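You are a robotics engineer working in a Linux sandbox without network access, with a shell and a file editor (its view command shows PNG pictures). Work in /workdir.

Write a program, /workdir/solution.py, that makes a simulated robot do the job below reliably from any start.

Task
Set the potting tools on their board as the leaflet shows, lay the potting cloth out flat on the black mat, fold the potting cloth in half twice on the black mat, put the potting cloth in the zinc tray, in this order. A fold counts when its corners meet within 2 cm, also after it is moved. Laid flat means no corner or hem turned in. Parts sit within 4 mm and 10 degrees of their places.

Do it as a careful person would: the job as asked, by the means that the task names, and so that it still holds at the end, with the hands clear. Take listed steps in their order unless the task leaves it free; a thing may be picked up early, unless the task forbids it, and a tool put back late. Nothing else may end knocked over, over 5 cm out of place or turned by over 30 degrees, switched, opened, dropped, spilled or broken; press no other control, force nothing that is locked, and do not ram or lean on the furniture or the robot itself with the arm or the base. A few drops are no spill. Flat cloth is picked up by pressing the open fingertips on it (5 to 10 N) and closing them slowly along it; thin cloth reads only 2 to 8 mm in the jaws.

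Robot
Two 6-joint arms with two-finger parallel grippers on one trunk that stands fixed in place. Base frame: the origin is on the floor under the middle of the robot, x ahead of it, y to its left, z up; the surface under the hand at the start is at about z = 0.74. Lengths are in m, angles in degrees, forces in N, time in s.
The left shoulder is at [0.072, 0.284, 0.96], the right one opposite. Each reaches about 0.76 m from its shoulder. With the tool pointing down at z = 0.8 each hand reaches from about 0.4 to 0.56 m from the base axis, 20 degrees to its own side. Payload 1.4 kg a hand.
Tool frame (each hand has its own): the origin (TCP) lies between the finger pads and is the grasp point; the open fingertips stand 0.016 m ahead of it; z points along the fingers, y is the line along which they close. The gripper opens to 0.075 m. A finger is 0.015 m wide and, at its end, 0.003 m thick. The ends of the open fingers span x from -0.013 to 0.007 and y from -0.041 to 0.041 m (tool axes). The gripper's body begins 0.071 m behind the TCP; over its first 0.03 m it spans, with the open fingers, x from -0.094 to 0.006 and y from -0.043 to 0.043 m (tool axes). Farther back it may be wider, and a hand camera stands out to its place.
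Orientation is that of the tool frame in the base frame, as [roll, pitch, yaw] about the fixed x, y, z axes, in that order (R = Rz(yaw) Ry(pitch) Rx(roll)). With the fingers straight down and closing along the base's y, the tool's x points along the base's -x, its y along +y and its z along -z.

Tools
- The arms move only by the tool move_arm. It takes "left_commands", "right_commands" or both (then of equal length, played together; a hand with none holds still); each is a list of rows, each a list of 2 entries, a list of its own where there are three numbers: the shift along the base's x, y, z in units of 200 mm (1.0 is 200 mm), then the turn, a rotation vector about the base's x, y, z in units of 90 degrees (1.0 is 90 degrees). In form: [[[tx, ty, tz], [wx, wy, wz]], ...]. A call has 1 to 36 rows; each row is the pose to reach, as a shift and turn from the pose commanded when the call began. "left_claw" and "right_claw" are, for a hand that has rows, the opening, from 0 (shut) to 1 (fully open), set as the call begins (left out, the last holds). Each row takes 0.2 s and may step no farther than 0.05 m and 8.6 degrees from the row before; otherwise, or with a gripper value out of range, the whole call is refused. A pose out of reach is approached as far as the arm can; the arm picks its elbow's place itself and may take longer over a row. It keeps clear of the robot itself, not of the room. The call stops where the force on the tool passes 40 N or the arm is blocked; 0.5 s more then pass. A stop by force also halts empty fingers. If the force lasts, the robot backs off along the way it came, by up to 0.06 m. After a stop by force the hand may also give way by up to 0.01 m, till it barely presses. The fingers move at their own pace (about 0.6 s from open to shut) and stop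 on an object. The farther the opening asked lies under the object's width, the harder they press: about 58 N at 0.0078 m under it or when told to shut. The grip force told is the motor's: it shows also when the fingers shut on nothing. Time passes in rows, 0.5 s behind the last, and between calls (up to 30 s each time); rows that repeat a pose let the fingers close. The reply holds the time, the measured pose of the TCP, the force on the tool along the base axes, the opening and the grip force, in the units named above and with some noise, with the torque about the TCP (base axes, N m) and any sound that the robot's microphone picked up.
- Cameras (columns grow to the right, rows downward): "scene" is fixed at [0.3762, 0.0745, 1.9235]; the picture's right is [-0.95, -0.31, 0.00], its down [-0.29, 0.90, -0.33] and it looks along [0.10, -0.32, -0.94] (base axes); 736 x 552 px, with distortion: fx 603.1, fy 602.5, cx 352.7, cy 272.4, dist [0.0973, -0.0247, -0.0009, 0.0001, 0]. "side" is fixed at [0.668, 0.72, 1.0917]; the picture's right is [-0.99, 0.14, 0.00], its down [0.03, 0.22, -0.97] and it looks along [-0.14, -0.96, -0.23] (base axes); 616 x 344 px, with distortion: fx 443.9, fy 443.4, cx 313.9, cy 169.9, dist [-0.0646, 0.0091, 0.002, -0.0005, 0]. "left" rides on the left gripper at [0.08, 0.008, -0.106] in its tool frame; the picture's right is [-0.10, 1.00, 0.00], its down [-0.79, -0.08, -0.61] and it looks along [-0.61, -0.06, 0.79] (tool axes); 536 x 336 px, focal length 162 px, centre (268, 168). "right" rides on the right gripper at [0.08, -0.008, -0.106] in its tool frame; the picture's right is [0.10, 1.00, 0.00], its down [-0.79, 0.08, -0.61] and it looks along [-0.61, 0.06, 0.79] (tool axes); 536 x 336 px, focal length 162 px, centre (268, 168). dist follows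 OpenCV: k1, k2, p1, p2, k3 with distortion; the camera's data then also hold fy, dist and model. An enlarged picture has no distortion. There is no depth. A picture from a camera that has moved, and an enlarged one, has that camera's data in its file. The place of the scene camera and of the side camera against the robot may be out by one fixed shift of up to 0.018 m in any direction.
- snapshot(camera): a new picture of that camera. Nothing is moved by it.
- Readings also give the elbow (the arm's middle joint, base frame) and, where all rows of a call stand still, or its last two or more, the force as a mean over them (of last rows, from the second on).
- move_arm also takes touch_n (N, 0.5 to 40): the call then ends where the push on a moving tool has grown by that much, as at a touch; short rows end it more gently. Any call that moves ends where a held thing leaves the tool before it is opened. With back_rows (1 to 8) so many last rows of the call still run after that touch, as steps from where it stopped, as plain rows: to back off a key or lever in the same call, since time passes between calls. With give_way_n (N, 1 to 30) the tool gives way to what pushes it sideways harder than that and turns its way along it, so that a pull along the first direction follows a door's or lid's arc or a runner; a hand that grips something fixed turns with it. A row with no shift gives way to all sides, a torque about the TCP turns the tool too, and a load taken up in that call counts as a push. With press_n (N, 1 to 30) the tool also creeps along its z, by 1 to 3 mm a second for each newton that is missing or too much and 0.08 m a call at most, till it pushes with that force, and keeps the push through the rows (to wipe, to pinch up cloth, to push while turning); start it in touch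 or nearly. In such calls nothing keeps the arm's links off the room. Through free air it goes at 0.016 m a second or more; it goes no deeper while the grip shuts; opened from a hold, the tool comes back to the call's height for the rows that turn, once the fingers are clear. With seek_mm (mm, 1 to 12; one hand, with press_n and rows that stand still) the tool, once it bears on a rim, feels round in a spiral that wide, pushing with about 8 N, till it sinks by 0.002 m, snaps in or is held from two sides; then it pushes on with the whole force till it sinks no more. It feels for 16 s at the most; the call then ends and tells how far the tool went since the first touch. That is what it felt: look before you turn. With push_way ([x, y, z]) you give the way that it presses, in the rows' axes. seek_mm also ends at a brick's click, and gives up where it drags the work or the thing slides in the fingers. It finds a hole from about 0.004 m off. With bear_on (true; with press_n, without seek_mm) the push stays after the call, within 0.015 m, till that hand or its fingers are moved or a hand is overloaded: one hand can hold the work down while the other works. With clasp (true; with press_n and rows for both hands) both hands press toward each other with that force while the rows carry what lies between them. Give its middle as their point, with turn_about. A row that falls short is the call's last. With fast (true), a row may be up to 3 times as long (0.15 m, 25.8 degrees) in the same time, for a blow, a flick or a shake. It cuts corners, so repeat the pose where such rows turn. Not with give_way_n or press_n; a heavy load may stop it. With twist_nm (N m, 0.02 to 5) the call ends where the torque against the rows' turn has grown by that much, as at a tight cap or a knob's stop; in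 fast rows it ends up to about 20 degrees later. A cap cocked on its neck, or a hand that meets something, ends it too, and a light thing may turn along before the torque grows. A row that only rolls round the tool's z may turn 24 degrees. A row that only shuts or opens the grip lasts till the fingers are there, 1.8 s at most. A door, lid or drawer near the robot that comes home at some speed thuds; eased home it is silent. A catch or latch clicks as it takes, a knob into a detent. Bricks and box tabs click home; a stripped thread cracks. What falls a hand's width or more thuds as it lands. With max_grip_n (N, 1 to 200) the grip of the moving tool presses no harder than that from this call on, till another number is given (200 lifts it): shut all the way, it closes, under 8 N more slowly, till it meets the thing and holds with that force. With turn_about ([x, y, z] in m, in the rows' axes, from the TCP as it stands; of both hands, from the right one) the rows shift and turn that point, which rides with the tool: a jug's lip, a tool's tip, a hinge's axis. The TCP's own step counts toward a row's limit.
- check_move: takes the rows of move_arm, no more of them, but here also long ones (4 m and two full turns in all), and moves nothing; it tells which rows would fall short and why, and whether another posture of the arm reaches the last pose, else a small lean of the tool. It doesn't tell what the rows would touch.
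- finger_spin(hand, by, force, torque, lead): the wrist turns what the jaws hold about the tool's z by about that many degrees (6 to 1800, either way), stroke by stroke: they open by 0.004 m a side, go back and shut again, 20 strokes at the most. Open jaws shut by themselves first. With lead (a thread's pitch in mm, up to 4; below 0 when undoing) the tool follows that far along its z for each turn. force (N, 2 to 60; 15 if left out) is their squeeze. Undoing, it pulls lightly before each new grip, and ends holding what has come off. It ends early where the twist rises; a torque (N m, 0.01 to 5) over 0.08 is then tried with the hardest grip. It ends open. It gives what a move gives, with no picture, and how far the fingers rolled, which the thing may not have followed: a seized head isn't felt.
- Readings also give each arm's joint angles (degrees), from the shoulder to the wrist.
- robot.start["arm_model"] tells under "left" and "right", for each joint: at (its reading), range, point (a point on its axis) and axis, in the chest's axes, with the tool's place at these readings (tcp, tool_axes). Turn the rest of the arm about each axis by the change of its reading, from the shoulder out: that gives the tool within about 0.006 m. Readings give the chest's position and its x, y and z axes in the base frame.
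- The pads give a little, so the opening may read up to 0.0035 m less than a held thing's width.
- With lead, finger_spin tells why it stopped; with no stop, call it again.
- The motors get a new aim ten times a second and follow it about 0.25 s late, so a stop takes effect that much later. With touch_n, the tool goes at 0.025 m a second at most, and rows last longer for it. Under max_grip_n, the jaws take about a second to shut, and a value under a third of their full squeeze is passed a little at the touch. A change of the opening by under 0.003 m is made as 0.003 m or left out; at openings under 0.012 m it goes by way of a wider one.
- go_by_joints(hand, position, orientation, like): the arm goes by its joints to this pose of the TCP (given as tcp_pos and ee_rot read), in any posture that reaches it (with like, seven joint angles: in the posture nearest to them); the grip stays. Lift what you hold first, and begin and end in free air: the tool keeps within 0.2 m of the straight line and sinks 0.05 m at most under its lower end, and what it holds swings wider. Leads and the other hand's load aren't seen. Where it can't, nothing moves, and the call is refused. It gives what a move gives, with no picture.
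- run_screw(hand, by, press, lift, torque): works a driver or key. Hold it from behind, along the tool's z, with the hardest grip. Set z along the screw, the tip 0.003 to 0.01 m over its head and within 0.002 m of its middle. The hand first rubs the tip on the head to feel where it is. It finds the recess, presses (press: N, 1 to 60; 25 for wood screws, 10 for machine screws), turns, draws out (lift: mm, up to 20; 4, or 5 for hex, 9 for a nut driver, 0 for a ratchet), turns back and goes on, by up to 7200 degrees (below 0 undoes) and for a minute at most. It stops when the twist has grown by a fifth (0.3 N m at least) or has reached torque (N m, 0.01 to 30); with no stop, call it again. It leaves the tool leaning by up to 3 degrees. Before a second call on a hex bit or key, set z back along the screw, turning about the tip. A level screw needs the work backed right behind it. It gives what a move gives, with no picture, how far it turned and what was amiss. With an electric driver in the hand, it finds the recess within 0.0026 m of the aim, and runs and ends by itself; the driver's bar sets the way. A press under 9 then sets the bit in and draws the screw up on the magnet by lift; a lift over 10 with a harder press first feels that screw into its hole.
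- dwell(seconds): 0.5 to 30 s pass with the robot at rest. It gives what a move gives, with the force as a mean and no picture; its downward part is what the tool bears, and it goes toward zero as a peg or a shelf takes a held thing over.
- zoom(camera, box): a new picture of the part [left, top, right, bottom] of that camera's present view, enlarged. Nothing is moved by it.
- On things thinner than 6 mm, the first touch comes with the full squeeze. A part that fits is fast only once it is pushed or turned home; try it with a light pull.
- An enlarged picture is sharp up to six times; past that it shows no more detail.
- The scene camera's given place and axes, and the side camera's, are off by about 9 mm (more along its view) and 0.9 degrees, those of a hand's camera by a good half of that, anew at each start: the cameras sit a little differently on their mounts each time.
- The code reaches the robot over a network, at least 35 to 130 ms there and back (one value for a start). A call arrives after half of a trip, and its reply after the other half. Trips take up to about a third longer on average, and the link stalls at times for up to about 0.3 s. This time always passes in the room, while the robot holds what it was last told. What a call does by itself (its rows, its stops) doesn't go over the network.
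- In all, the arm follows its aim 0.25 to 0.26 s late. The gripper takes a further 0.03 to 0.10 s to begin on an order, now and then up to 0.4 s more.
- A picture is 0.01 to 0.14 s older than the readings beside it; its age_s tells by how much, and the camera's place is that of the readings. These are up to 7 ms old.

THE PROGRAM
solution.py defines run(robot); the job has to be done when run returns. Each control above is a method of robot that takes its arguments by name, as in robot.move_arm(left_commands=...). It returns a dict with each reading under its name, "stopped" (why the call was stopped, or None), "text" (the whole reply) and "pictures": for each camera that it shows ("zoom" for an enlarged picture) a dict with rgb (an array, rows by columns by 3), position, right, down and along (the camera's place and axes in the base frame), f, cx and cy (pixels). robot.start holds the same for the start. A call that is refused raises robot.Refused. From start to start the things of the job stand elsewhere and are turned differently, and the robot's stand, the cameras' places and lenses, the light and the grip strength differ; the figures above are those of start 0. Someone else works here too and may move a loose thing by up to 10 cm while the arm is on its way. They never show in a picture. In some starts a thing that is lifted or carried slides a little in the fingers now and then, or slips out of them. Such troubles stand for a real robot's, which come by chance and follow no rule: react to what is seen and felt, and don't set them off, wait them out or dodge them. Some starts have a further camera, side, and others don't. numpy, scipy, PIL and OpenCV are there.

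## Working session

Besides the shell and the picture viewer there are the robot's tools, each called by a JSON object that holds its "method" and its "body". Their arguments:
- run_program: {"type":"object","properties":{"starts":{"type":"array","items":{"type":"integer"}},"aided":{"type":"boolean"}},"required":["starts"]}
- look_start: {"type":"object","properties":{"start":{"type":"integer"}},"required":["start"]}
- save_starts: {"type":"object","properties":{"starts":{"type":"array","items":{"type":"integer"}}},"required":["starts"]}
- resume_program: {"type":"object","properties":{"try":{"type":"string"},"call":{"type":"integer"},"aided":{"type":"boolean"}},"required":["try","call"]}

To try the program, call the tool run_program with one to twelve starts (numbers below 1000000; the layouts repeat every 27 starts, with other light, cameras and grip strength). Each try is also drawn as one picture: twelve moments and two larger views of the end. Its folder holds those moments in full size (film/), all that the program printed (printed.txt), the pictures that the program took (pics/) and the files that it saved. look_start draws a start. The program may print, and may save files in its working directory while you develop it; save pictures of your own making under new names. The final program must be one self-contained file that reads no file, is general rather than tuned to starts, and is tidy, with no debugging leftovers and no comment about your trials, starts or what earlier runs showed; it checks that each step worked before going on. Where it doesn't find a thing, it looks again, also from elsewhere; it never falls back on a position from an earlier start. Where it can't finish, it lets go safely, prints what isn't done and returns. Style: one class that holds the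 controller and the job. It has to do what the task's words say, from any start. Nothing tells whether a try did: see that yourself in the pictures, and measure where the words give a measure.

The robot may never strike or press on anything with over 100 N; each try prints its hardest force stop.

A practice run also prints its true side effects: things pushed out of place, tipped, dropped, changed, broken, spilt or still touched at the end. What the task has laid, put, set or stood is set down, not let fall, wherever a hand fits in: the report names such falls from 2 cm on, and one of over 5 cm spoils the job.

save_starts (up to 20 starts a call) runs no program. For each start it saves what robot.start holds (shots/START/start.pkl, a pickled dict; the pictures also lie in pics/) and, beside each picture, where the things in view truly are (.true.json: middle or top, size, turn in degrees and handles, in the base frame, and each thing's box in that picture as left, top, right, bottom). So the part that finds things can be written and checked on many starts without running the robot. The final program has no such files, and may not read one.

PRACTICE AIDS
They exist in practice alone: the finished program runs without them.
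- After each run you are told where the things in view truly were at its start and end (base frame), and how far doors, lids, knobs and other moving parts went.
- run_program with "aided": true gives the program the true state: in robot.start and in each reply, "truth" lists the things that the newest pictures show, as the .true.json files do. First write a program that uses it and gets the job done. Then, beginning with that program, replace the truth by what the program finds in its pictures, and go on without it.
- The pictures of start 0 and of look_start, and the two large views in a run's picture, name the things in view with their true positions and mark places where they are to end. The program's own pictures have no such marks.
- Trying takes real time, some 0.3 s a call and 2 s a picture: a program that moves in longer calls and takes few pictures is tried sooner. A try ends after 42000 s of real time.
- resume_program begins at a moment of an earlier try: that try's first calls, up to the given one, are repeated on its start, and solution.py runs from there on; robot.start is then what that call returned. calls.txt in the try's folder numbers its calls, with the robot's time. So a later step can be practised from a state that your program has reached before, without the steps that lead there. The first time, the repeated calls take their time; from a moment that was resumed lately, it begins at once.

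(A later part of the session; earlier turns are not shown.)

View /workdir/runs/092_start205/film.png

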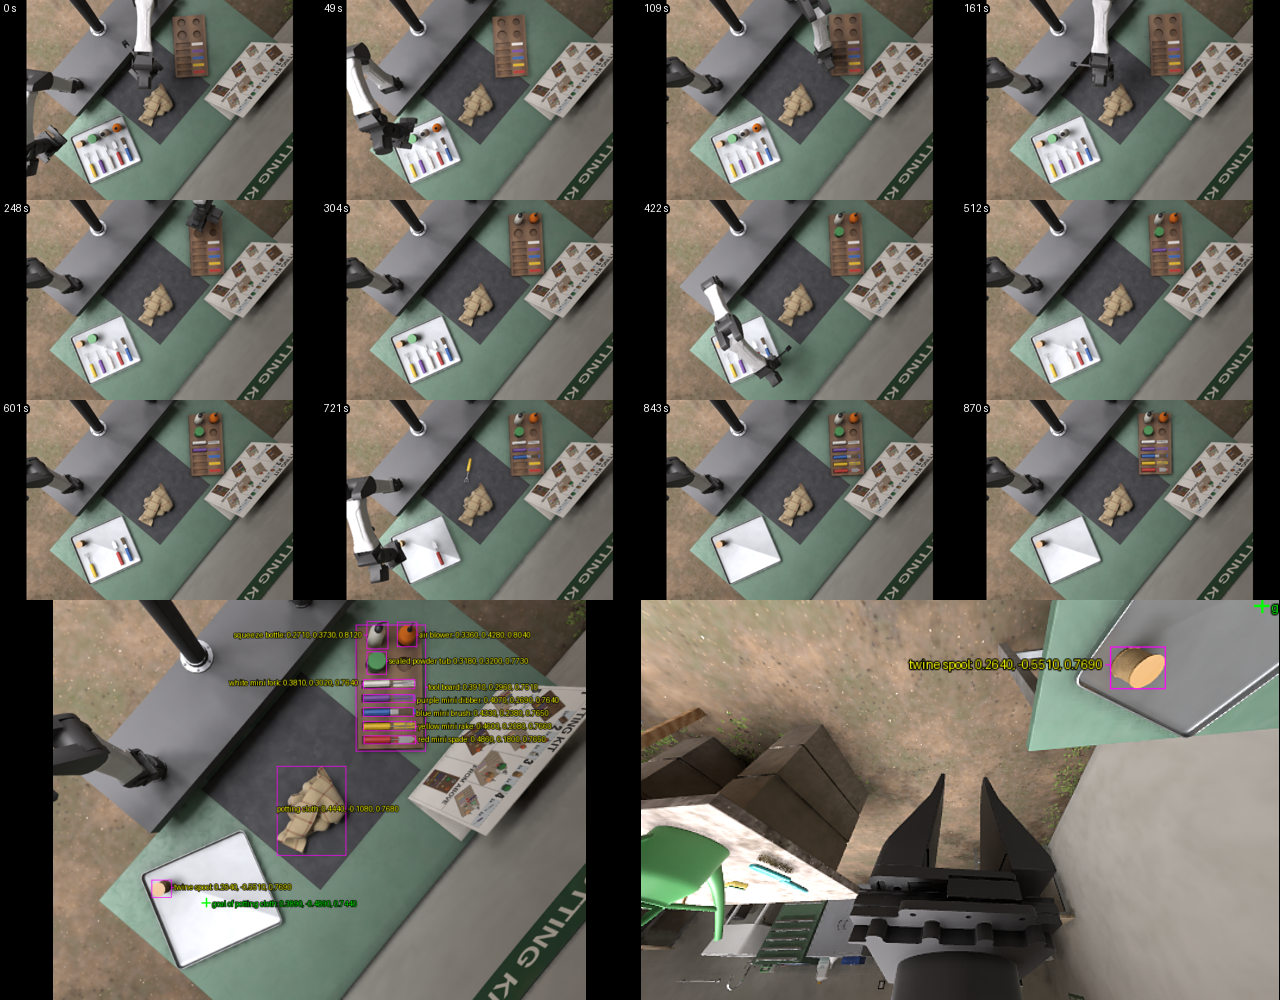

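```bash
cd /workdir
cp -r src tmp/src_092; grep -v "seek twine" runs/092_start205/dev.txt | cut -c1-160 | sed -n 1,400p | grep -n -i "spool\|MOVE\|pull\|haul\|draw" | head -70; sed -n 75,341p src/f_items.py
```

```text
33:   haul left [52. 91.  0.] miss 4.2 [-0.1  0.  -0.3 -0.3  0.7 -0.1] [-3.4, 1.5, 1.6]
39:MOVE air blower right relay cost 2.5 lean -0 h 0.826 to [ 0.27 -0.05] t 119 
44:MOVE air blower left seat cost 0.3 lean -0 h 0.826 to [0.38 0.47] t 150 
54:   tray moved [-0.  -2.5]
69:MOVE squeeze bottle right relay cost 2.6 lean -0 h 0.841 to [0.3  0.01] t 188 
74:MOVE squeeze bottle left seat cost 0.2 lean -0 h 0.841 to [0.32 0.41] t 217 
84:   tray moved [0.  2.5]
101:MOVE twine spool None t 258 
102:===== twine spool False 
104:   tray moved [ 0.  -2.5]
105:   stay twine spool 0.46 [0. 0. 0.] 0 
122:   tray moved [-2.5  2.5]
123:   stay twine spool 0.44 [ 0.  0. -0.] 0 
137:MOVE twine spool None t 258 
138:===== twine spool False 
140:   tray moved [ 2.5 -2.5]
141:   stay twine spool 0.45 [ 0. -0.  0.] 0 
158:   stay twine spool 0.38 [0. 0. 0.] 0 
174:MOVE twine spool left seat cost 0.2 lean -0 h 0.816 to [0.43 0.41] t 280 
180:===== twine spool False 
182:   stay twine spool 0.19 [ 9.  5. -0.] 0 
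216:MOVE powder tub right relay cost 2.7 lean -0 h 0.816 to [0.3  0.04] t 327 
221:MOVE powder tub left seat cost 0.1 lean -0 h 0.816 to [0.37 0.36] t 352 
233:MOVE twine spool None t 392 
234:===== twine spool False 
236:   tray moved [-2.5  2.5]
240:MOVE twine spool None t 392 
241:===== twine spool False 
243:   tray moved [ 2.5 -2.5]
246:MOVE white fork right relay cost 6.3 lean 8 h 0.802 to [0.36 0.1 ] t 392 -0.026
257:MOVE purple dibber right relay cost 3.0 lean -0 h 0.828 to [0.3  0.13] t 429 
263:MOVE purple dibber left seat cost 0.0 lean -0 h 0.801 to [0.43 0.29] t 471 
274:   tray moved [-2.5  2.5]
278:MOVE white fork right relay cost 4.8 lean -0 h 0.828 to [0.36 0.1 ] t 512 
286:MOVE white fork left seat cost 1.9 lean -8 h 0.829 to [0.41 0.32] t 560 
297:   tray moved [ 2.5 -2.5]
298:   stay twine spool 0.44 [-0.  0.  0.] 0 
301:MOVE blue brush right relay cost 4.2 lean -0 h 0.828 to [0.3  0.13] t 601 
307:MOVE blue brush left seat cost 1.2 lean -0 h 0.801 to [0.46 0.26] t 642 
318:   tray moved [-0.   2.5]
319:   stay twine spool 0.38 [0. 1. 0.] 0 
322:MOVE yellow rake right relay cost 4.5 lean 8 h 0.802 to [0.27 0.04] t 682 
328:MOVE yellow rake left seat cost 1.4 lean -0 h 0.801 to [0.49 0.23] t 716 
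339:   tray moved [ 0.  -2.5]
340:   stay twine spool 0.44 [ 0. -0.  0.] 0 
343:MOVE red spade right relay cost 3.8 lean -0 h 0.801 to [0.36 0.1 ] t 761 
349:MOVE red spade left seat cost 1.2 lean -0 h 0.801 to [0.51 0.2 ] t 798 
360:   stay twine spool 0.43 [ 0. -0.  0.] 0 
362:MOVE twine spool None t 840 
363:===== twine spool False 
365:   tray moved [-2.5  2.5]
366:   stay twine spool 0.39 [-3. 12.  0.] 0 
368:===== twine spool False 
373:   haul left [-66. -46.   0.] miss 1.6 [ 0.6  0.9  0.2  5.6 -1.7  0.5] [4.9, 3.9, -0.4]
                    tilts=np.eye(4)[None], pointed=pointed, other_holds=[])


def tool_hold(x, width, depth):
    """How a lying tool is gripped this far from the middle of its handle, with the fingertips so deep under its axis."""
    grasps = [pose(R, [x, 0, abs(R[2, 0]) * 0.006 - depth] - R @ FINGERTIP) for yaw in (0, math.pi)
              for R in (hand_axes(yaw, lean) for lean in np.radians(np.arange(-24, 41, 8)))]
    return {"grasps": np.array(grasps), "width": width, "opening": 1.15 * width + 0.0083, "depth": depth}


def hand_tool(name, step, head, blade, eighths=(0, 1, -1, 2), head_colour="grey+black", neck=0.004):
    """A tool with an eight-sided handle; its frame lies in the middle of that, with x toward its head.

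    Its blade shows by which of these eighths of a turn it lies rolled over. Its other holds serve where something lies
    against it, or where a hand only reaches it askew, so that the closing fingers have to turn it."""
    tag = name.split()[0]
    others = [tool_hold(-0.026, 0.018, 0.004), tool_hold(0.03, 0.018, 0.004), tool_hold(0.05, neck, 0.0065)]
    others += [{**tool_hold(0.0, 0.018, 0.004), "opening": gap, "tilts": np.array([pose(turn(a * UP)) for a in (-skew, skew)])}
               for skew, gap in ((0.5, 0.046), (0.95, 0.07))]
    parts = [("pale" if tag == "white" else tag, lying(lathed([(-39, 7), (-36, 9.74), (36, 9.74), (39, 7)], 8)))]
    parts += [(head_colour, head[0])] + [(None, points) for points in head[1:]]
    tilts = [pose(turn([a, 0, 0]), [0, -0.009 * a, 0.011 * abs(a)]) for a in np.radians([0, -7, 7, -13, 13, -18, 18])]
    return kit_item(name, [SLOT_X, TAGS[tag] + 0.001, 0.009 - SLOT_DEPTH], parts, step=step, upright=False, rest=0.009, force=25,
                    sway=0.42, tilts=np.array(tilts), pointed=head_turned, other_holds=others, **tool_hold(0.008, 0.018, 0.004),
                    blade=NS(parts=[NS(colour=head_colour, points=points) for points in blade]), eighths=eighths)


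def shaft(end):
    return lying(lathed([(41, 1.9), (end, 1.9)], 8))


WELL_DEPTH, SLOT_DEPTH = 0.012, 0.006
RIB, RIB_WIDTH = np.array([SLOT_X - 0.024, -0.009, -0.004]), 0.02
BOTTLE_GRIP = 0.061
TOPPLED, NEARLY_RAISED = turn([0, math.pi / 2, 0]), pose(turn([0, 0.19, 0]), 0.003 * UP)
BRISTLES = flat_head([(62, 8), (99, 11), (102, 0)], 5)
SPOUT = np.vstack([lying(lathed([(1, 2)], 6)) + [0, 0, 0.1145], lying(lathed([(19, 1.8)], 6)) + [0, 0, 0.1235]])
# The number after each name is its step on the leaflet.
KIT = [
    upright("air blower", 2, (0.041, 0.136), [
        ("orange", lathed([(13, 17), (18, 20.3), (23, 22.5), (30, 24.2), (39, 24.6), (48, 24.0), (55, 21.5), (73, 7.3)])),
        ("black", lathed([(0, 17.5), (13, 17.5)])), ("black", lathed([(73, 7.3), (82, 3)], 12)),
        ("black", lathed([(82, 3), (111, 1.7)], 8))], 0.046, 0.049, 10),
    upright("squeeze bottle", 2, (-0.043, 0.136), [
        ("grey", lathed([(0, 19.5), (2.5, 21), (64, 21), (80, 11)])), ("black", lathed([(80, 11), (91, 11), (97, 3)], 16)),
        ("black", lathed([(97, 2), (112, 2)], 6)), ("black", SPOUT)], BOTTLE_GRIP, 0.042, 10, spout_turned),
    upright("twine spool", 3, (0.041, 0.066), [
        ("tan", lathed([(45, 19), (50, 19)])), ("tan", lathed([(5, 17.7), (45, 17.7)])), ("tan", lathed([(0, 19), (5, 19)]))],
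        0.036, 0.036, 16),
    upright("powder tub", 3, (-0.043, 0.066), [
        ("green", lathed([(36.3, 25), (46, 25), (47, 24)])), ("green+grey", lathed([(0, 23), (2, 23.8), (36.3, 24.2)]))],
        0.036, 0.05, 14),
    hand_tool("white fork", 4, [shaft(72), flat_head([(72, 7), (107, 7)], 2)], [flat_head([(71, 2), (76, 7), (106, 6.3)], 2)]),
    hand_tool("purple dibber", 4, [shaft(90), shaft(103)], [], (0,)),
    hand_tool("blue brush", 5, [BRISTLES, flat_head([(39, 8), (62, 8)], 6)], [BRISTLES], head_colour="wood+tan", neck=0.016),
    hand_tool("yellow rake", 5, [shaft(74), flat_head([(74, 13), (104, 13)], 18) + [0, 0, 0.003]],
              wires(*([(76, 0, 0), (87, y, 0), (100, y, 0), (104, y, 10)] for y in (-10, 0, 10))), (0, 1, -1, 2, -2, 3, -3, 4)),
    hand_tool("red spade", 5, [shaft(59), flat_head([(60, 11), (106, 11)], 3)], [flat_head([(61, 11), (93, 11), (107, 2.5)], 2)]),
]


def convex_outline(cam, T, part):
    """The part's corner points that make its outline in this camera, in order, and their pixels."""
    pixels = project(cam, apply(T, part.points)).astype(np.float32)
    hull = cv2.convexHull(pixels, returnPoints=False)[:, 0]
    return part.points[hull], pixels[hull]


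def silhouette(cam, T, item, step=0.0025):
    """The stretches of an item's coloured parts' outlines that its other parts leave in view."""
    eye = apply(inverse(T), cam.T[:3, 3])
    outlines = [convex_outline(cam, T, part) for part in item.parts]
    edges = []
    for part, (corners, _) in zip(item.parts, outlines):
        if part.colour is None:
            continue
        sides = np.roll(corners, -1, 0) - corners
        lengths = np.linalg.norm(np.cross(sides, unit(corners[0] - eye)), axis=1) + 1e-9
        at = np.arange(step / 2, lengths.sum(), step)
        k = np.searchsorted(lengths.cumsum(), at)
        points = corners[k] + sides[k] * (1 - (lengths.cumsum()[k] - at) / lengths[k])[:, None]
        tangents, normals = sides[k] / np.linalg.norm(sides[k], axis=1)[:, None], np.cross(sides[k], points - eye)
        normals /= (np.linalg.norm(normals, axis=1) * np.sign(((points - part.points.mean(0)) * normals).sum(1)))[:, None]
        beside, shown = project(cam, apply(T, points + 0.0008 * normals)), np.ones(len(points), bool)
        for other, (_, hull) in zip(item.parts, outlines):
            in_front = norm(other.points.mean(0) - eye) < norm(part.points.mean(0) - eye)
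            if other is not part and (in_front or (other.colour or "-")[:5] == part.colour[:5]):
                shown &= [cv2.pointPolygonTest(hull, tuple(u), False) < 0 for u in beside.tolist()]
        edges.append(edge(points[shown], normals[shown], part.colour, tangents=tangents[shown]))
    return [e for e in edges if len(e.points)]


def outline_scores(cam, edges, poses, depth):
    """How well an outline shows at each of the poses, judged at this depth on either side of it."""
    total, weight = np.zeros(len(poses)), 1e-9
    for e in edges:
        image, rarity = likeness(cam, e.inside), np.exp(4 * (e.normals @ e.normals.T - 1)).sum(1) ** -0.8
        rarity *= math.sqrt(len(rarity)) / rarity.sum() * (1 if e is edges[0] else 0.6)
        weight += rarity.sum()
        for i in range(0, len(poses), 8000):
            inner, outer = (project(cam, placed(poses[i:i + 8000], e.points + s * depth * e.normals)) for s in (-1, 1))
            total[i:i + 8000] += stands_out(*(sample(m, side) for m in (image, cam.image) for side in (inner, outer))) @ rarity
    return total / weight


def poses_round(T, axes, ranges, steps):
    """A lattice of poses round one: turns about its origin, then shifts, along the axes."""
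    counts = [round(r / s) if s else 0 for r, s in zip(ranges, steps)]
    v = np.array(list(itertools.product(*(range(-n, n + 1) for n in counts)))) * steps
    poses = np.tile(T, (len(v), 1, 1))
    poses[:, :3, :3] = Rotation.from_rotvec(v[:, :3] @ axes.T).as_matrix() @ T[:3, :3]
    poses[:, :3, 3] += v[:, 3:] @ axes.T
    return poses


def match_item(cam, item, poses, steps, axes=np.eye(3), doubt=lambda poses: 0.0):
    """The pose where an item's outline shows best, less the doubt about it, sought in a lattice with these steps and refined."""
    steps, scores, best = np.array(steps), np.zeros(len(poses)), []
    kinds = np.unique(poses[:, :3, :3].round(1).reshape(-1, 9), axis=0, return_inverse=True)[1].ravel()
    for kind in range(kinds.max() + 1):
        alike = poses[kinds == kind]
        scores[kinds == kind] = outline_scores(cam, silhouette(cam, alike[len(alike) // 2], item, 0.007), alike, 0.6 * steps[3])
    scores -= doubt(poses)
    while len(best) < 8 and scores.max() > -9:
        best.append(poses[scores.argmax()])
        scores[np.linalg.norm(poses[:, :3, 3] - best[-1][:3, 3], axis=1) < steps[3] * (0.5 + 0.5 * len(best))] = -9
    for steps in (steps / 2, steps / 4):
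        trials = np.array([poses_round(T, axes, steps, steps) for T in best])
        scores = np.array([outline_scores(cam, silhouette(cam, T, item, 0.004), t, max(0.001, 0.7 * steps[3])) - doubt(t)
                           for T, t in zip(best, trials)])
        best = trials[np.arange(len(best)), scores.argmax(1)]
    return best[scores.max(1).argmax()]


def fit_item(cam, item, T, spread, axes=np.eye(3), start=None):
    """Fits an item's pose to a picture; the spread is of its turn and shift from T along the axes. Quality runs from 0 to 1."""
    def moved(v):
        return nudged(T, np.r_[axes @ v[:3], axes @ v[3:]])

    def views(v):
        return [(cam, moved(v), lambda: silhouette(cam, moved(v), item), None)]

    scale = 0.001 * cam.f[0] / apply(inverse(cam.T), T[:3, 3])[2]
    start = None if start is None else (pose_change(T, start)[::-1] @ axes).ravel()
    fit = fit_outlines(views, spread, [math.ceil(r * scale) for r in (1.6, 1, 0.6)], start, max(0.8, 0.4 * scale))
    fit.pose = moved(fit.v)
    fit.quality = (fit.share + outline_scores(cam, silhouette(cam, fit.pose, item), fit.pose[None], 0.0015)[0]) / 2
    return fit


def spot_item(cam, item, T, spread, axes=np.eye(3)):
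    """Seeks and fits an item round a pose; the spread is of its turn and shift along the axes."""
    def doubt(poses):
        turns = Rotation.from_matrix(poses[:, :3, :3] @ T[:3, :3].T).as_rotvec()
        return 0.02 * ((np.hstack([turns @ axes, (poses[:, :3, 3] - T[:3, 3]) @ axes]) / spread) ** 2).sum(1)

    spread, steps = np.array(spread), np.repeat([0.09, 0.003], 3)
    steps[spread < 0.4 * steps] = 0
    found = match_item(cam, item, poses_round(T, axes, 2.7 * spread, steps), steps, axes, doubt)
    return max((fit_item(cam, item, T, spread, axes, start) for start in (found, T)), key=lambda f: f.quality - doubt(f.pose[None])[0])


def rolled(angle):
    return pose(turn([angle, 0, 0]))


def tines_raised(cam, T):
    """How much more clearly the rake's tines show as lines that bend up than as lines that bend down; it takes a view from the side."""
    eye, poses, scores = apply(inverse(T), cam.T[:3, 3]), poses_round(T, T[:3, :3], [0, 0, 0.02, 0.004, 0, 0], [0, 0, 0.004, 0.001, 0, 0]), []
    for ends in (((88, 0, 0), (99, 0, 0)), ((101, 0, 3), (104, 0, 10)), ((101, 0, -3), (104, 0, -10))):
        lines = np.vstack([np.linspace(*ends, 6) + [0, y, 0] for y in (-10, 0, 10)]) / 1000
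        beside = 0.002 * unit(np.cross(np.subtract(*ends), eye - lines.mean(0)))
        left, middle, right = (np.log(sample(cam.image, project(cam, placed(poses, lines + s * beside))).mean(2) + 30) for s in (-1, 0, 1))
        ridge = np.abs(middle - np.median([left, middle, right], 0))
        scores.append((ridge / (ridge + 0.1)).mean(1))
    return ((scores[0] + scores[1]).max() - (scores[0] + scores[2]).max()) * (abs(eye[1]) > 0.35 * abs(eye[2]))


def roll_scores(cam, item, T):
    """How sharply the outline of a tool's blade shows for each of the ways in which the tool may lie."""
    scores = []
    for P in (T @ rolled(k * math.pi / 4) for k in item.eighths):
        edges, poses = silhouette(cam, P, item.blade, 0.001), poses_round(P, T[:3, :3], [0, 0, 0.02, 0.002, 0, 0], [0, 0, 0.004, 0.001, 0, 0])
        inner, outer = (sample(cam.image, project(cam, placed(poses, np.vstack([e.points + depth * e.normals for e in edges]))))
                        for depth in (-0.0004, 0.0004))
        step = np.linalg.norm((inner - outer) / (inner + outer + 60), axis=2)
        scores.append((step / (step + 0.1)).mean(1).max() + (0.4 * tines_raised(cam, P) if 4 in item.eighths else 0.0))
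    return np.array(scores)


def squashed(item, closing, gap):
    """An item as it looks when jaws that close along this axis of its own have pressed it to their gap."""
    main, by = item.parts[0], min(0.0, (gap + 0.001) / item.width - 1)
    main = NS(colour=main.colour, points=main.points + by * np.outer(main.points @ closing, closing))
    return NS(**{**vars(item), "parts": [main] + item.parts[1:]})


def pale_bar(cam, poses):
    """How clearly a handle shows at each of the poses that is lighter or warmer than the ground on all its sides."""
    if "warmth" not in cam.maps:
        cam.maps["warmth"] = cv2.blur(cam.tones[..., 2] + 2 * (cam.tones[..., 0] - cam.tones[..., 1]), (3, 3))
    axis, scores = box_grid((0, 0), (0.03, 0), 0.01), []
    ends = np.array([[-0.047, 0, 0], [0.048, 0.008, 0], [0.048, -0.008, 0]])
    for i in range(0, len(poses), 8000):
        top, *round_it = (project(cam, placed(poses[i:i + 8000], points)) for points in (axis + 0.005 * UP, axis + [0, 0.015, 0], axis - [0, 0.015, 0], ends))
        inner, left, right, beyond = (sample(cam.maps["warmth"], pixels) for pixels in (top, *round_it))
        sides = (np.clip((inner - np.maximum(left, right)) / 0.12, 0, 1) * sample(likeness(cam, "pale"), top)).mean(1)
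        scores.append(sides * (0.4 + 0.6 * np.clip((inner[:, [0, -1, -1]] - beyond) / 0.12, 0, 1).mean(1)))
    return np.concatenate(scores)


def fit_from_afar(cam, item, T):
    """Fits an item that rests at about this pose, and tells which way it points."""
    spread = np.array([1e-4, 1e-4, 1e-4 if item.upright and stands(T) else 0.05, 0.003, 0.003, 1e-4])
    fit = fit_item(cam, item, T, spread)
    fit = fit_item(cam, item, item.pointed(cam, fit.pose) if stands(T) else fit.pose, spread)
    if item.parts[0].colour == "pale":
        fit.quality = 0.6 * fit.quality + 0.4 * pale_bar(cam, fit.pose[None])[0]
    return fit


def seek_item(cam, item, ground, known, toppled=False):
    """Seeks an item over the ground (n x 3) where it may be; gives its fit, or None. A round one keeps its known heading."""
    colour, base = item.parts[0].colour, TOPPLED if toppled else np.eye(3)
    places = ground + (item.width / 2 if toppled else item.rest) * UP
    if len(places):
        places = places[sample(likeness(cam, colour), project(cam, places + item.parts[0].points.mean(0) * (not toppled))[None])[0] > 0.4]
    if not len(places):
        return None
    yaws = np.arange(0, 360, 20) if toppled else [0] if item.upright else np.arange(-90, 90, 7.5)
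    poses = level_poses(places, heading(known[:, 0]) + np.radians(yaws), base)
    groups = [poses]
    if colour == "pale":
        groups, poses = [], poses[np.argsort(-pale_bar(cam, poses))[:600]]
        while len(poses) and len(groups) < 4:
            near = np.linalg.norm(poses[:, :3, 3] - poses[0, :3, 3], axis=1) < 0.035
            groups, poses = groups + [poses[near][:12]], poses[~near]
    steps = [0, 0, 0.35 if toppled else 0.14 * (not item.upright), 0.004, 0.004, 0]
    return max((fit_from_afar(cam, item, match_item(cam, item, group, steps)) for group in groups), key=lambda fit: fit.quality)


def better(fit, other):
    """The better of two fits of an item, either of which may be None; it takes more to believe that it has toppled."""
    return max((f for f in (fit, other) if f), key=lambda f: f.quality + 0.06 * stands(f.pose), default=None)


STAND_OFF, LIFT_Z = pose(p=[0, 0, -0.07]), TABLE_Z + 0.04
# How far out and up a carried item may leave its direct, low way.
DETOURS = np.array(sorted([(0.0, -0.009), *itertools.product(np.arange(-7, 6) * 0.035, np.arange(6) * 0.027)], key=norm))


def balls_at(points, radius):
    return np.column_stack([points, np.full(len(points), radius)])


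def cheapest_route(costs, detours):
    """Which detour to take at each step, from none to none or a dip, by their costs (steps x detours); and the total."""
    change = np.linalg.norm(detours[:, None] - detours, axis=2)
    change = 3 * change + 100 * (change > 0.066)
    totals, backs = costs[0] + 100 * (np.arange(len(detours)) > 1), []
    for row in costs[1:]:
        backs.append((totals + change).argmin(1))
        totals = (totals + change).min(1) + row
    route = [totals[:2].argmin()]
    for back in backs[::-1]:
        route.insert(0, back[route[0]])
    return route, float(totals[:2].min())
```

```bash
cd /workdir && sed -n 1,110p src/b_vision.py; grep -n "def draw_near" -A32 src/m_room.py; ls runs/092_start205/pics | head -70 | tr '\n' ' '; ls runs/092_start205 | tr '\n' ' '
```

```text
# ---------------------------------------------------------------- colours and outlines

TABLE_GREEN = np.array([105.0, 128.0, 110.0])
# Ranges of log(red / green), log(blue / green) and log(green), with the softness of the first two.
COLOURS = {
    "table": ((-0.32, -0.09), (-0.30, -0.04), (3.6, 9.0), 0.06),
    "mat": ((-0.05, 0.13), (-0.06, 0.16), (3.3, 4.72), 0.05),
    "zinc": ((-0.04, 0.12), (-0.08, 0.12), (4.55, 9.0), 0.05),
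    "white": ((-0.07, 0.14), (-0.15, 0.10), (5.05, 9.0), 0.05),
    "pale": ((-0.10, 0.18), (-0.22, 0.12), (4.6, 9.0), 0.06),
    "grey": ((-0.10, 0.18), (-0.22, 0.14), (3.7, 9.0), 0.06),
    "wood": ((0.17, 0.48), (-0.45, -0.09), (3.6, 5.15), 0.06),
    "red": ((0.65, 2.2), (-0.42, 0.20), (2.6, 5.1), 0.15),
    "orange": ((0.40, 1.3), (-2.2, -0.55), (3.0, 9.0), 0.15),
    "yellow": ((-0.10, 0.36), (-2.5, -0.55), (3.6, 9.0), 0.12),
    "green": ((-2.0, -0.33), (-1.6, -0.28), (2.8, 9.0), 0.1),
    "blue": ((-1.4, -0.1), (0.2, 1.1), (3.2, 9.0), 0.12),
    "purple": ((0.22, 0.9), (0.42, 1.4), (3.0, 9.0), 0.15),
    "tan": ((0.11, 0.42), (-0.75, -0.24), (3.0, 9.0), 0.06),
    "black": ((-0.18, 0.25), (-0.25, 0.25), (0.0, 4.3), 0.1),
}


def colour_gain(rgb):
    """Per-channel gain that brings the table's green to its usual value, or None where too little table shows."""
    f = np.maximum(cv2.blur(rgb.astype(np.float32), (3, 3)), 1)
    red, green, blue = f.transpose(2, 0, 1)
    greenness, warmth = green ** 2 / (red * blue), np.log(red / blue)
    table = (np.abs(greenness / np.percentile(greenness, 30) - 1.6) < 0.34) & (np.abs(warmth - np.median(warmth)) < 0.55) & (green > 50)
    return TABLE_GREEN / np.median(f[table], 0) if table.mean() > 0.01 else None


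def develop(cam, gain):
    """Adds the balanced picture and its logarithmic colour coordinates to a camera."""
    raw = cv2.GaussianBlur(cam.rgb.astype(np.float32), (0, 0), 0.6)
    whitened = raw * np.maximum(0.95 * gain / gain.mean(), 1)
    burnt = np.clip((whitened.max(2, keepdims=True) - 235) / 20, 0, 1) * (whitened.min(2, keepdims=True) > 225)
    cam.image = (raw * gain * (1 - burnt) + whitened * gain.mean() * burnt).astype(np.float32)
    logs = np.log(cam.image + 8)
    cam.tones = np.dstack([logs[..., 0] - logs[..., 1], logs[..., 2] - logs[..., 1], logs[..., 1]])
    cam.maps = {}
    return cam


def likeness(cam, colour):
    """How much each pixel has this colour (0 to 1); several colours may be joined by '+'."""
    if colour not in cam.maps:
        if "+" in colour:
            cam.maps[colour] = np.max([likeness(cam, c) for c in colour.split("+")], 0)
        else:
            *ranges, soft = COLOURS[colour]
            inside = [np.minimum(cam.tones[..., i] - low, high - cam.tones[..., i]) / s
                      for i, ((low, high), s) in enumerate(zip(ranges, (soft, soft, 0.25)))]
            cam.maps[colour] = np.clip(np.min(inside, 0) + 0.5, 0, 1).astype(np.float32)
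    return cam.maps[colour]


def box_outline(middle, half, step, corner=0.0015):
    """Points on a level rectangle's sides with their outward normals."""
    points, normals = [], []
    for axis, sign in itertools.product((0, 1), (1, -1)):
        reach = half[1 - axis] - corner
        along = np.linspace(-reach, reach, max(2, int(2 * reach / step) + 1))
        p, n = np.zeros((len(along), 3)), np.zeros((len(along), 3))
        p[:, axis], p[:, 1 - axis], n[:, axis] = sign * half[axis], along, sign
        points.append(p + [middle[0], middle[1], 0])
        normals.append(n)
    return np.concatenate(points), np.concatenate(normals)


def box_grid(middle, half, step, z=0.0):
    xs, ys = (np.linspace(m - h, m + h, max(1, round(2 * h / step) + 1)) if h else [m] for m, h in zip(middle, half))
    return lift_to(np.array(list(itertools.product(xs, ys))), z)


def edge(points, normals, inside, outside=None, tangents=None):
    """A stretch of outline in a thing's own frame, with the colours on its two sides."""
    tangents = np.cross(UP, normals) if tangents is None else tangents
    return NS(points=points, normals=normals, tangents=tangents, inside=inside, outside=outside)


def stands_out(inside, outside, inner, outer):
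    """How well an outline shows, by its colour's likeness and by the picture's values on its two sides."""
    step = np.linalg.norm((inner - outer) / (inner + outer + 60), axis=-1)
    return inside * (1 - 0.4 * outside) * 1.2 * step / (step + 0.025)


def trace(cam, T, edges, reach, hidden=None):
    """Looks for each outline point within reach pixels across the outline; gives model points, pixels and normals."""
    found, tried = [], 0
    offsets = np.arange(-reach - 3, reach + 3.01, 0.5)
    for e in edges:
        P = apply(T, e.points)
        u = project(cam, P)
        usable = in_view(cam, u, 3) & ((P - cam.T[:3, 3]) @ cam.T[:3, 2] > 0.02)
        if hidden is not None:
            usable &= sample(hidden, u[None])[0] == 0
        if not usable.any():
            continue
        P, u = P[usable], u[usable]
        tried += len(P)
        t = project(cam, P + 5e-4 * e.tangents[usable] @ T[:3, :3].T) - u
        m = np.stack([t[:, 1], -t[:, 0]], 1) / (np.linalg.norm(t, axis=1, keepdims=True) + 1e-9)
        m *= np.where(((project(cam, P + 5e-4 * e.normals[usable] @ T[:3, :3].T) - u) * m).sum(1) < 0, -1, 1)[:, None]
        line = u[:, None] + offsets[None, :, None] * m[:, None]

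        def sides(colour):
            mean = ndimage.uniform_filter1d(sample(likeness(cam, colour), line), 4, axis=1)
179:    def draw_near(self, item):
180-        """Draws the tray and all that is in it a little nearer if an item lies in it out of reach."""
181-        inside = {name: inverse(self.tray) @ P for name, P in self.poses.items() if self.floor_under(P[:3, 3]) == TRAY_Z}
182-        way = min(((SHOULDER[h] - self.poses[item.name][:3, 3]) * [1, 1, 0] for h in HANDS), key=norm)
183-        if item.name in inside and norm(way) > 0.57 and not self.off_table(shifted(self.tray, 0.03 * unit(way)), TRAY_HALF):
184-            self.drag_tray(0.03 * unit(way), False)
185-            self.poses.update({name: self.tray @ P for name, P in inside.items()})
186-
187-    def clear_tray(self):
188-        """Draws the empty tray away until the cloth has room between it and the board."""
189-        F = self.table_frame()
190-        for attempt in range(4):
191-            wanted = min(-0.015, 0.02 - self.intrusion(self.board, BOARD_HALF) - 0.03)
192-            if self.intrusion(self.tray, TRAY_HALF) < wanted + 0.025:
193-                break
194-            shifts = [length * sign * self.tray[:3, k] for k, sign in itertools.product((0, 1), (1, -1)) for length in np.arange(0.02, 0.2, 0.01)
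195-                      if sign * self.tray[:3, k] @ F[:3, 1] < -0.45]
196-            self.drag_tray(min(shifts, key=lambda by: 5 * max(self.intrusion(shifted(self.tray, by), TRAY_HALF) - wanted, 0)
197-                               + norm(by) + 20 * self.off_table(shifted(self.tray, by), TRAY_HALF)), attempt % 2 == 0)
198-
199-    def strayed(self, name):
200-        return (self.homes[name] - getattr(self, name))[:3, 3] * [1, 1, 0]
201-
202-    def return_furniture(self):
203-        """Puts tray and board back where they stood; tells whether both are there."""
204-        for attempt in range(6):
205-            if norm(self.strayed("tray")) > STRAY - 0.012:
206-                self.drag_tray(self.strayed("tray"), attempt % 2 == 0)
207-        for _ in range(5):
208-            plan = norm(self.strayed("board")) > STRAY + 0.004 and self.plan_board_return()
209-            if plan and plan.cost < 50:
210-                self.shove(plan)
211-        return max(norm(self.strayed(name)) for name in self.homes) < 0.05
000_left.json 000_left.png 000_right.json 000_right.png 000_scene.json 000_scene.png 000_side.json 000_side.png 005_scene.json 005_scene.png 008_left.json 008_left.png 010_left.json 010_left.png 013_left.json 013_left.png 015_left.json 015_left.png 018_left.json 018_left.png 020_left.json 020_left.png 023_left.json 023_left.png 025_left.json 025_left.png 028_left.json 028_left.png 033_right.json 033_right.png 035_right.json 035_right.png 038_right.json 038_right.png 040_right.json 040_right.png 043_right.json 043_right.png 045_right.json 045_right.png 048_right.json 048_right.png 050_right.json 050_right.png 053_right.json 053_right.png 057_scene.json 057_scene.png 058_zoom.json 058_zoom.png 059_zoom.json 059_zoom.png 060_zoom.json 060_zoom.png 061_zoom.json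 061_zoom.png 062_zoom.json 062_zoom.png 063_zoom.json 063_zoom.png 064_zoom.json 064_zoom.png 065_zoom.json 065_zoom.png 066_zoom.json 066_zoom.png 067_zoom.json 067_zoom.png 068_zoom.json 068_zoom.png calls.txt dev.txt film film.png p_000_area.pkl p_001_area.pkl p_002_area.pkl p_003_area.pkl p_004_area.pkl p_005_area.pkl p_006_area.pkl p_007_area.pkl p_008_area.pkl p_009_area.pkl p_010_area.pkl p_011_area.pkl p_012_area.pkl p_013_area.pkl p_014_area.pkl p_015_area.pkl p_016_area.pkl p_017_area.pkl p_018_area.pkl p_019_area.pkl p_020_area.pkl p_021_area.pkl p_022_area.pkl p_023_area.pkl p_024_area.pkl p_025_area.pkl p_026_area.pkl p_027_area.pkl p_028_area.pkl p_029_area.pkl p_030_area.pkl p_031_area.pkl p_032_area.pkl p_033_area.pkl p_034_area.pkl p_035_area.pkl p_036_area.pkl p_037_area.pkl p_038_area.pkl p_039_area.pkl p_040_area.pkl p_041_area.pkl p_042_area.pkl p_043_area.pkl p_044_area.pkl p_045_area.pkl p_046_area.pkl p_047_area.pkl p_048_area.pkl p_049_area.pkl p_050_area.pkl p_051_area.pkl p_052_area.pkl p_053_area.pkl p_054_area.pkl p_055_area.pkl p_056_area.pkl p_057_area.pkl p_058_area.pkl p_059_area.pkl p_060_area.pkl p_061_area.pkl p_062_area.pkl p_063_area.pkl p_064_area.pkl p_065_area.pkl p_066_area.pkl p_067_area.pkl p_068_area.pkl p_069_area.pkl p_070_area.pkl p_071_area.pkl p_072_area.pkl p_073_area.pkl p_074_area.pkl p_075_area.pkl p_076_area.pkl p_077_area.pkl p_078_area.pkl p_079_area.pkl p_080_area.pkl p_081_area.pkl p_082_area.pkl p_083_area.pkl p_084_area.pkl p_085_area.pkl p_086_area.pkl p_087_area.pkl p_088_area.pkl p_089_area.pkl p_090_area.pkl p_091_area.pkl p_092_area.pkl p_093_area.pkl p_094_area.pkl p_095_area.pkl p_096_area.pkl p_097_area.pkl p_098_area.pkl p_099_area.pkl p_100_area.pkl p_101_area.pkl p_102_area.pkl p_103_area.pkl p_104_area.pkl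 p_105_area.pkl p_106_area.pkl p_107_area.pkl p_108_area.pkl p_109_area.pkl p_110_area.pkl p_111_area.pkl p_112_area.pkl p_113_area.pkl p_114_area.pkl p_115_area.pkl p_116_area.pkl p_117_area.pkl p_118_area.pkl p_119_area.pkl p_120_area.pkl p_121_area.pkl p_122_area.pkl p_123_area.pkl pics printed.txt solution.py 
```

```bash
cd /workdir && cat > t168.py <<'EOF'
exec(open('dev.py').read())
def pl(f):
    d=pickle.load(open(f,'rb'));c=d['cam'];c['rgb']=cv2.imdecode(c['rgb'],1);h,w=c['rgb'].shape[:2];c['covered']=np.unpackbits(c['covered'])[:h*w].reshape(h,w)
    return d,cam_from(c,d['gains']['scene'])
if __name__=='__main__':
    seen=set()
    for f in sorted(glob.glob('runs/092_start205/p_*area*')):
        d=pickle.load(open(f,'rb'));k=(d['item'],tuple(d['P'][:3,3].round(2)))
        if k not in seen: seen.add(k);print(f[-14:],k,stands(d['P']))
    d,c=pl('runs/092_start205/p_000_area.pkl');G=d['gains']['scene'];print(G,c.T)
    z=load('runs/092_start205/pics/058_zoom.png');z.T=c.T;develop(z,G)
    u=project(z,np.array([[.264,-.551,.79]]))[0].astype(int);print(u)
    a=lambda im:cv2.resize(im[max(u[1]-70,0):u[1]+70,max(u[0]-70,0):u[0]+70],(420,420),interpolation=cv2.INTER_NEAREST)
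    save('tmp/m.png',np.hstack([cv2.resize(z.rgb,(500,420)),a(z.rgb),a(np.dstack([likeness(z,'tan')*255]*3))]))
    for dx in range(-30,40,6): print(dx,z.rgb[u[1],u[0]+dx],z.tones[u[1],u[0]+dx])
EOF
python t168.py
```

```text
p_000_area.pkl ('twine spool', (np.float64(0.46), np.float64(0.24), np.float64(0.78))) False
p_001_area.pkl ('twine spool', (np.float64(0.43), np.float64(0.39), np.float64(0.8))) True
p_002_area.pkl ('twine spool', (np.float64(0.52), np.float64(0.19), np.float64(0.78))) False
p_004_area.pkl ('twine spool', (np.float64(0.49), np.float64(-0.13), np.float64(0.78))) True
p_011_area.pkl ('twine spool', (np.float64(0.27), np.float64(-0.53), np.float64(0.78))) True
p_012_area.pkl ('twine spool', (np.float64(0.46), np.float64(-0.21), np.float64(0.78))) True
p_016_area.pkl ('twine spool', (np.float64(0.49), np.float64(-0.12), np.float64(0.76))) False
p_022_area.pkl ('twine spool', (np.float64(0.49), np.float64(-0.13), np.float64(0.76))) False
p_055_area.pkl ('white fork', (np.float64(0.56), np.float64(-0.43), np.float64(0.75))) True
p_056_area.pkl ('white fork', (np.float64(0.46), np.float64(-0.52), np.float64(0.75))) True
p_081_area.pkl ('twine spool', (np.float64(0.48), np.float64(-0.12), np.float64(0.78))) True
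[1.1053 1.093  1.0487] [[ 0.7631  0.6454 -0.0352  0.4575]
 [ 0.6463 -0.7625  0.0307 -0.1282]
 [-0.007  -0.0462 -0.9989  1.9894]
 [ 0.      0.      0.      1.    ]]
[251 260]
-30 [156 161 162] [-0.0162 -0.0342  5.1797]
-24 [48 44 39] [ 0.0825 -0.1146  4.0493]
-18 [173 174 180] [ 0.0102 -0.0155  5.2952]
-12 [227 193 157] [ 0.165  -0.2308  5.3943]
-6 [226 192 158] [ 0.1675 -0.2264  5.3835]
0 [222 191 155] [ 0.1637 -0.234   5.3781]
6 [227 193 156] [ 0.1665 -0.2397  5.3863]
12 [224 190 156] [ 0.1669 -0.2256  5.3804]
18 [225 193 158] [ 0.1612 -0.2229  5.3937]
24 [34 27 15] [ 0.2115 -0.4681  3.6151]
30 [37 32 21] [ 0.1563 -0.3899  3.6775]
36 [55 53 54] [ 0.037  -0.0313  4.2614]
```

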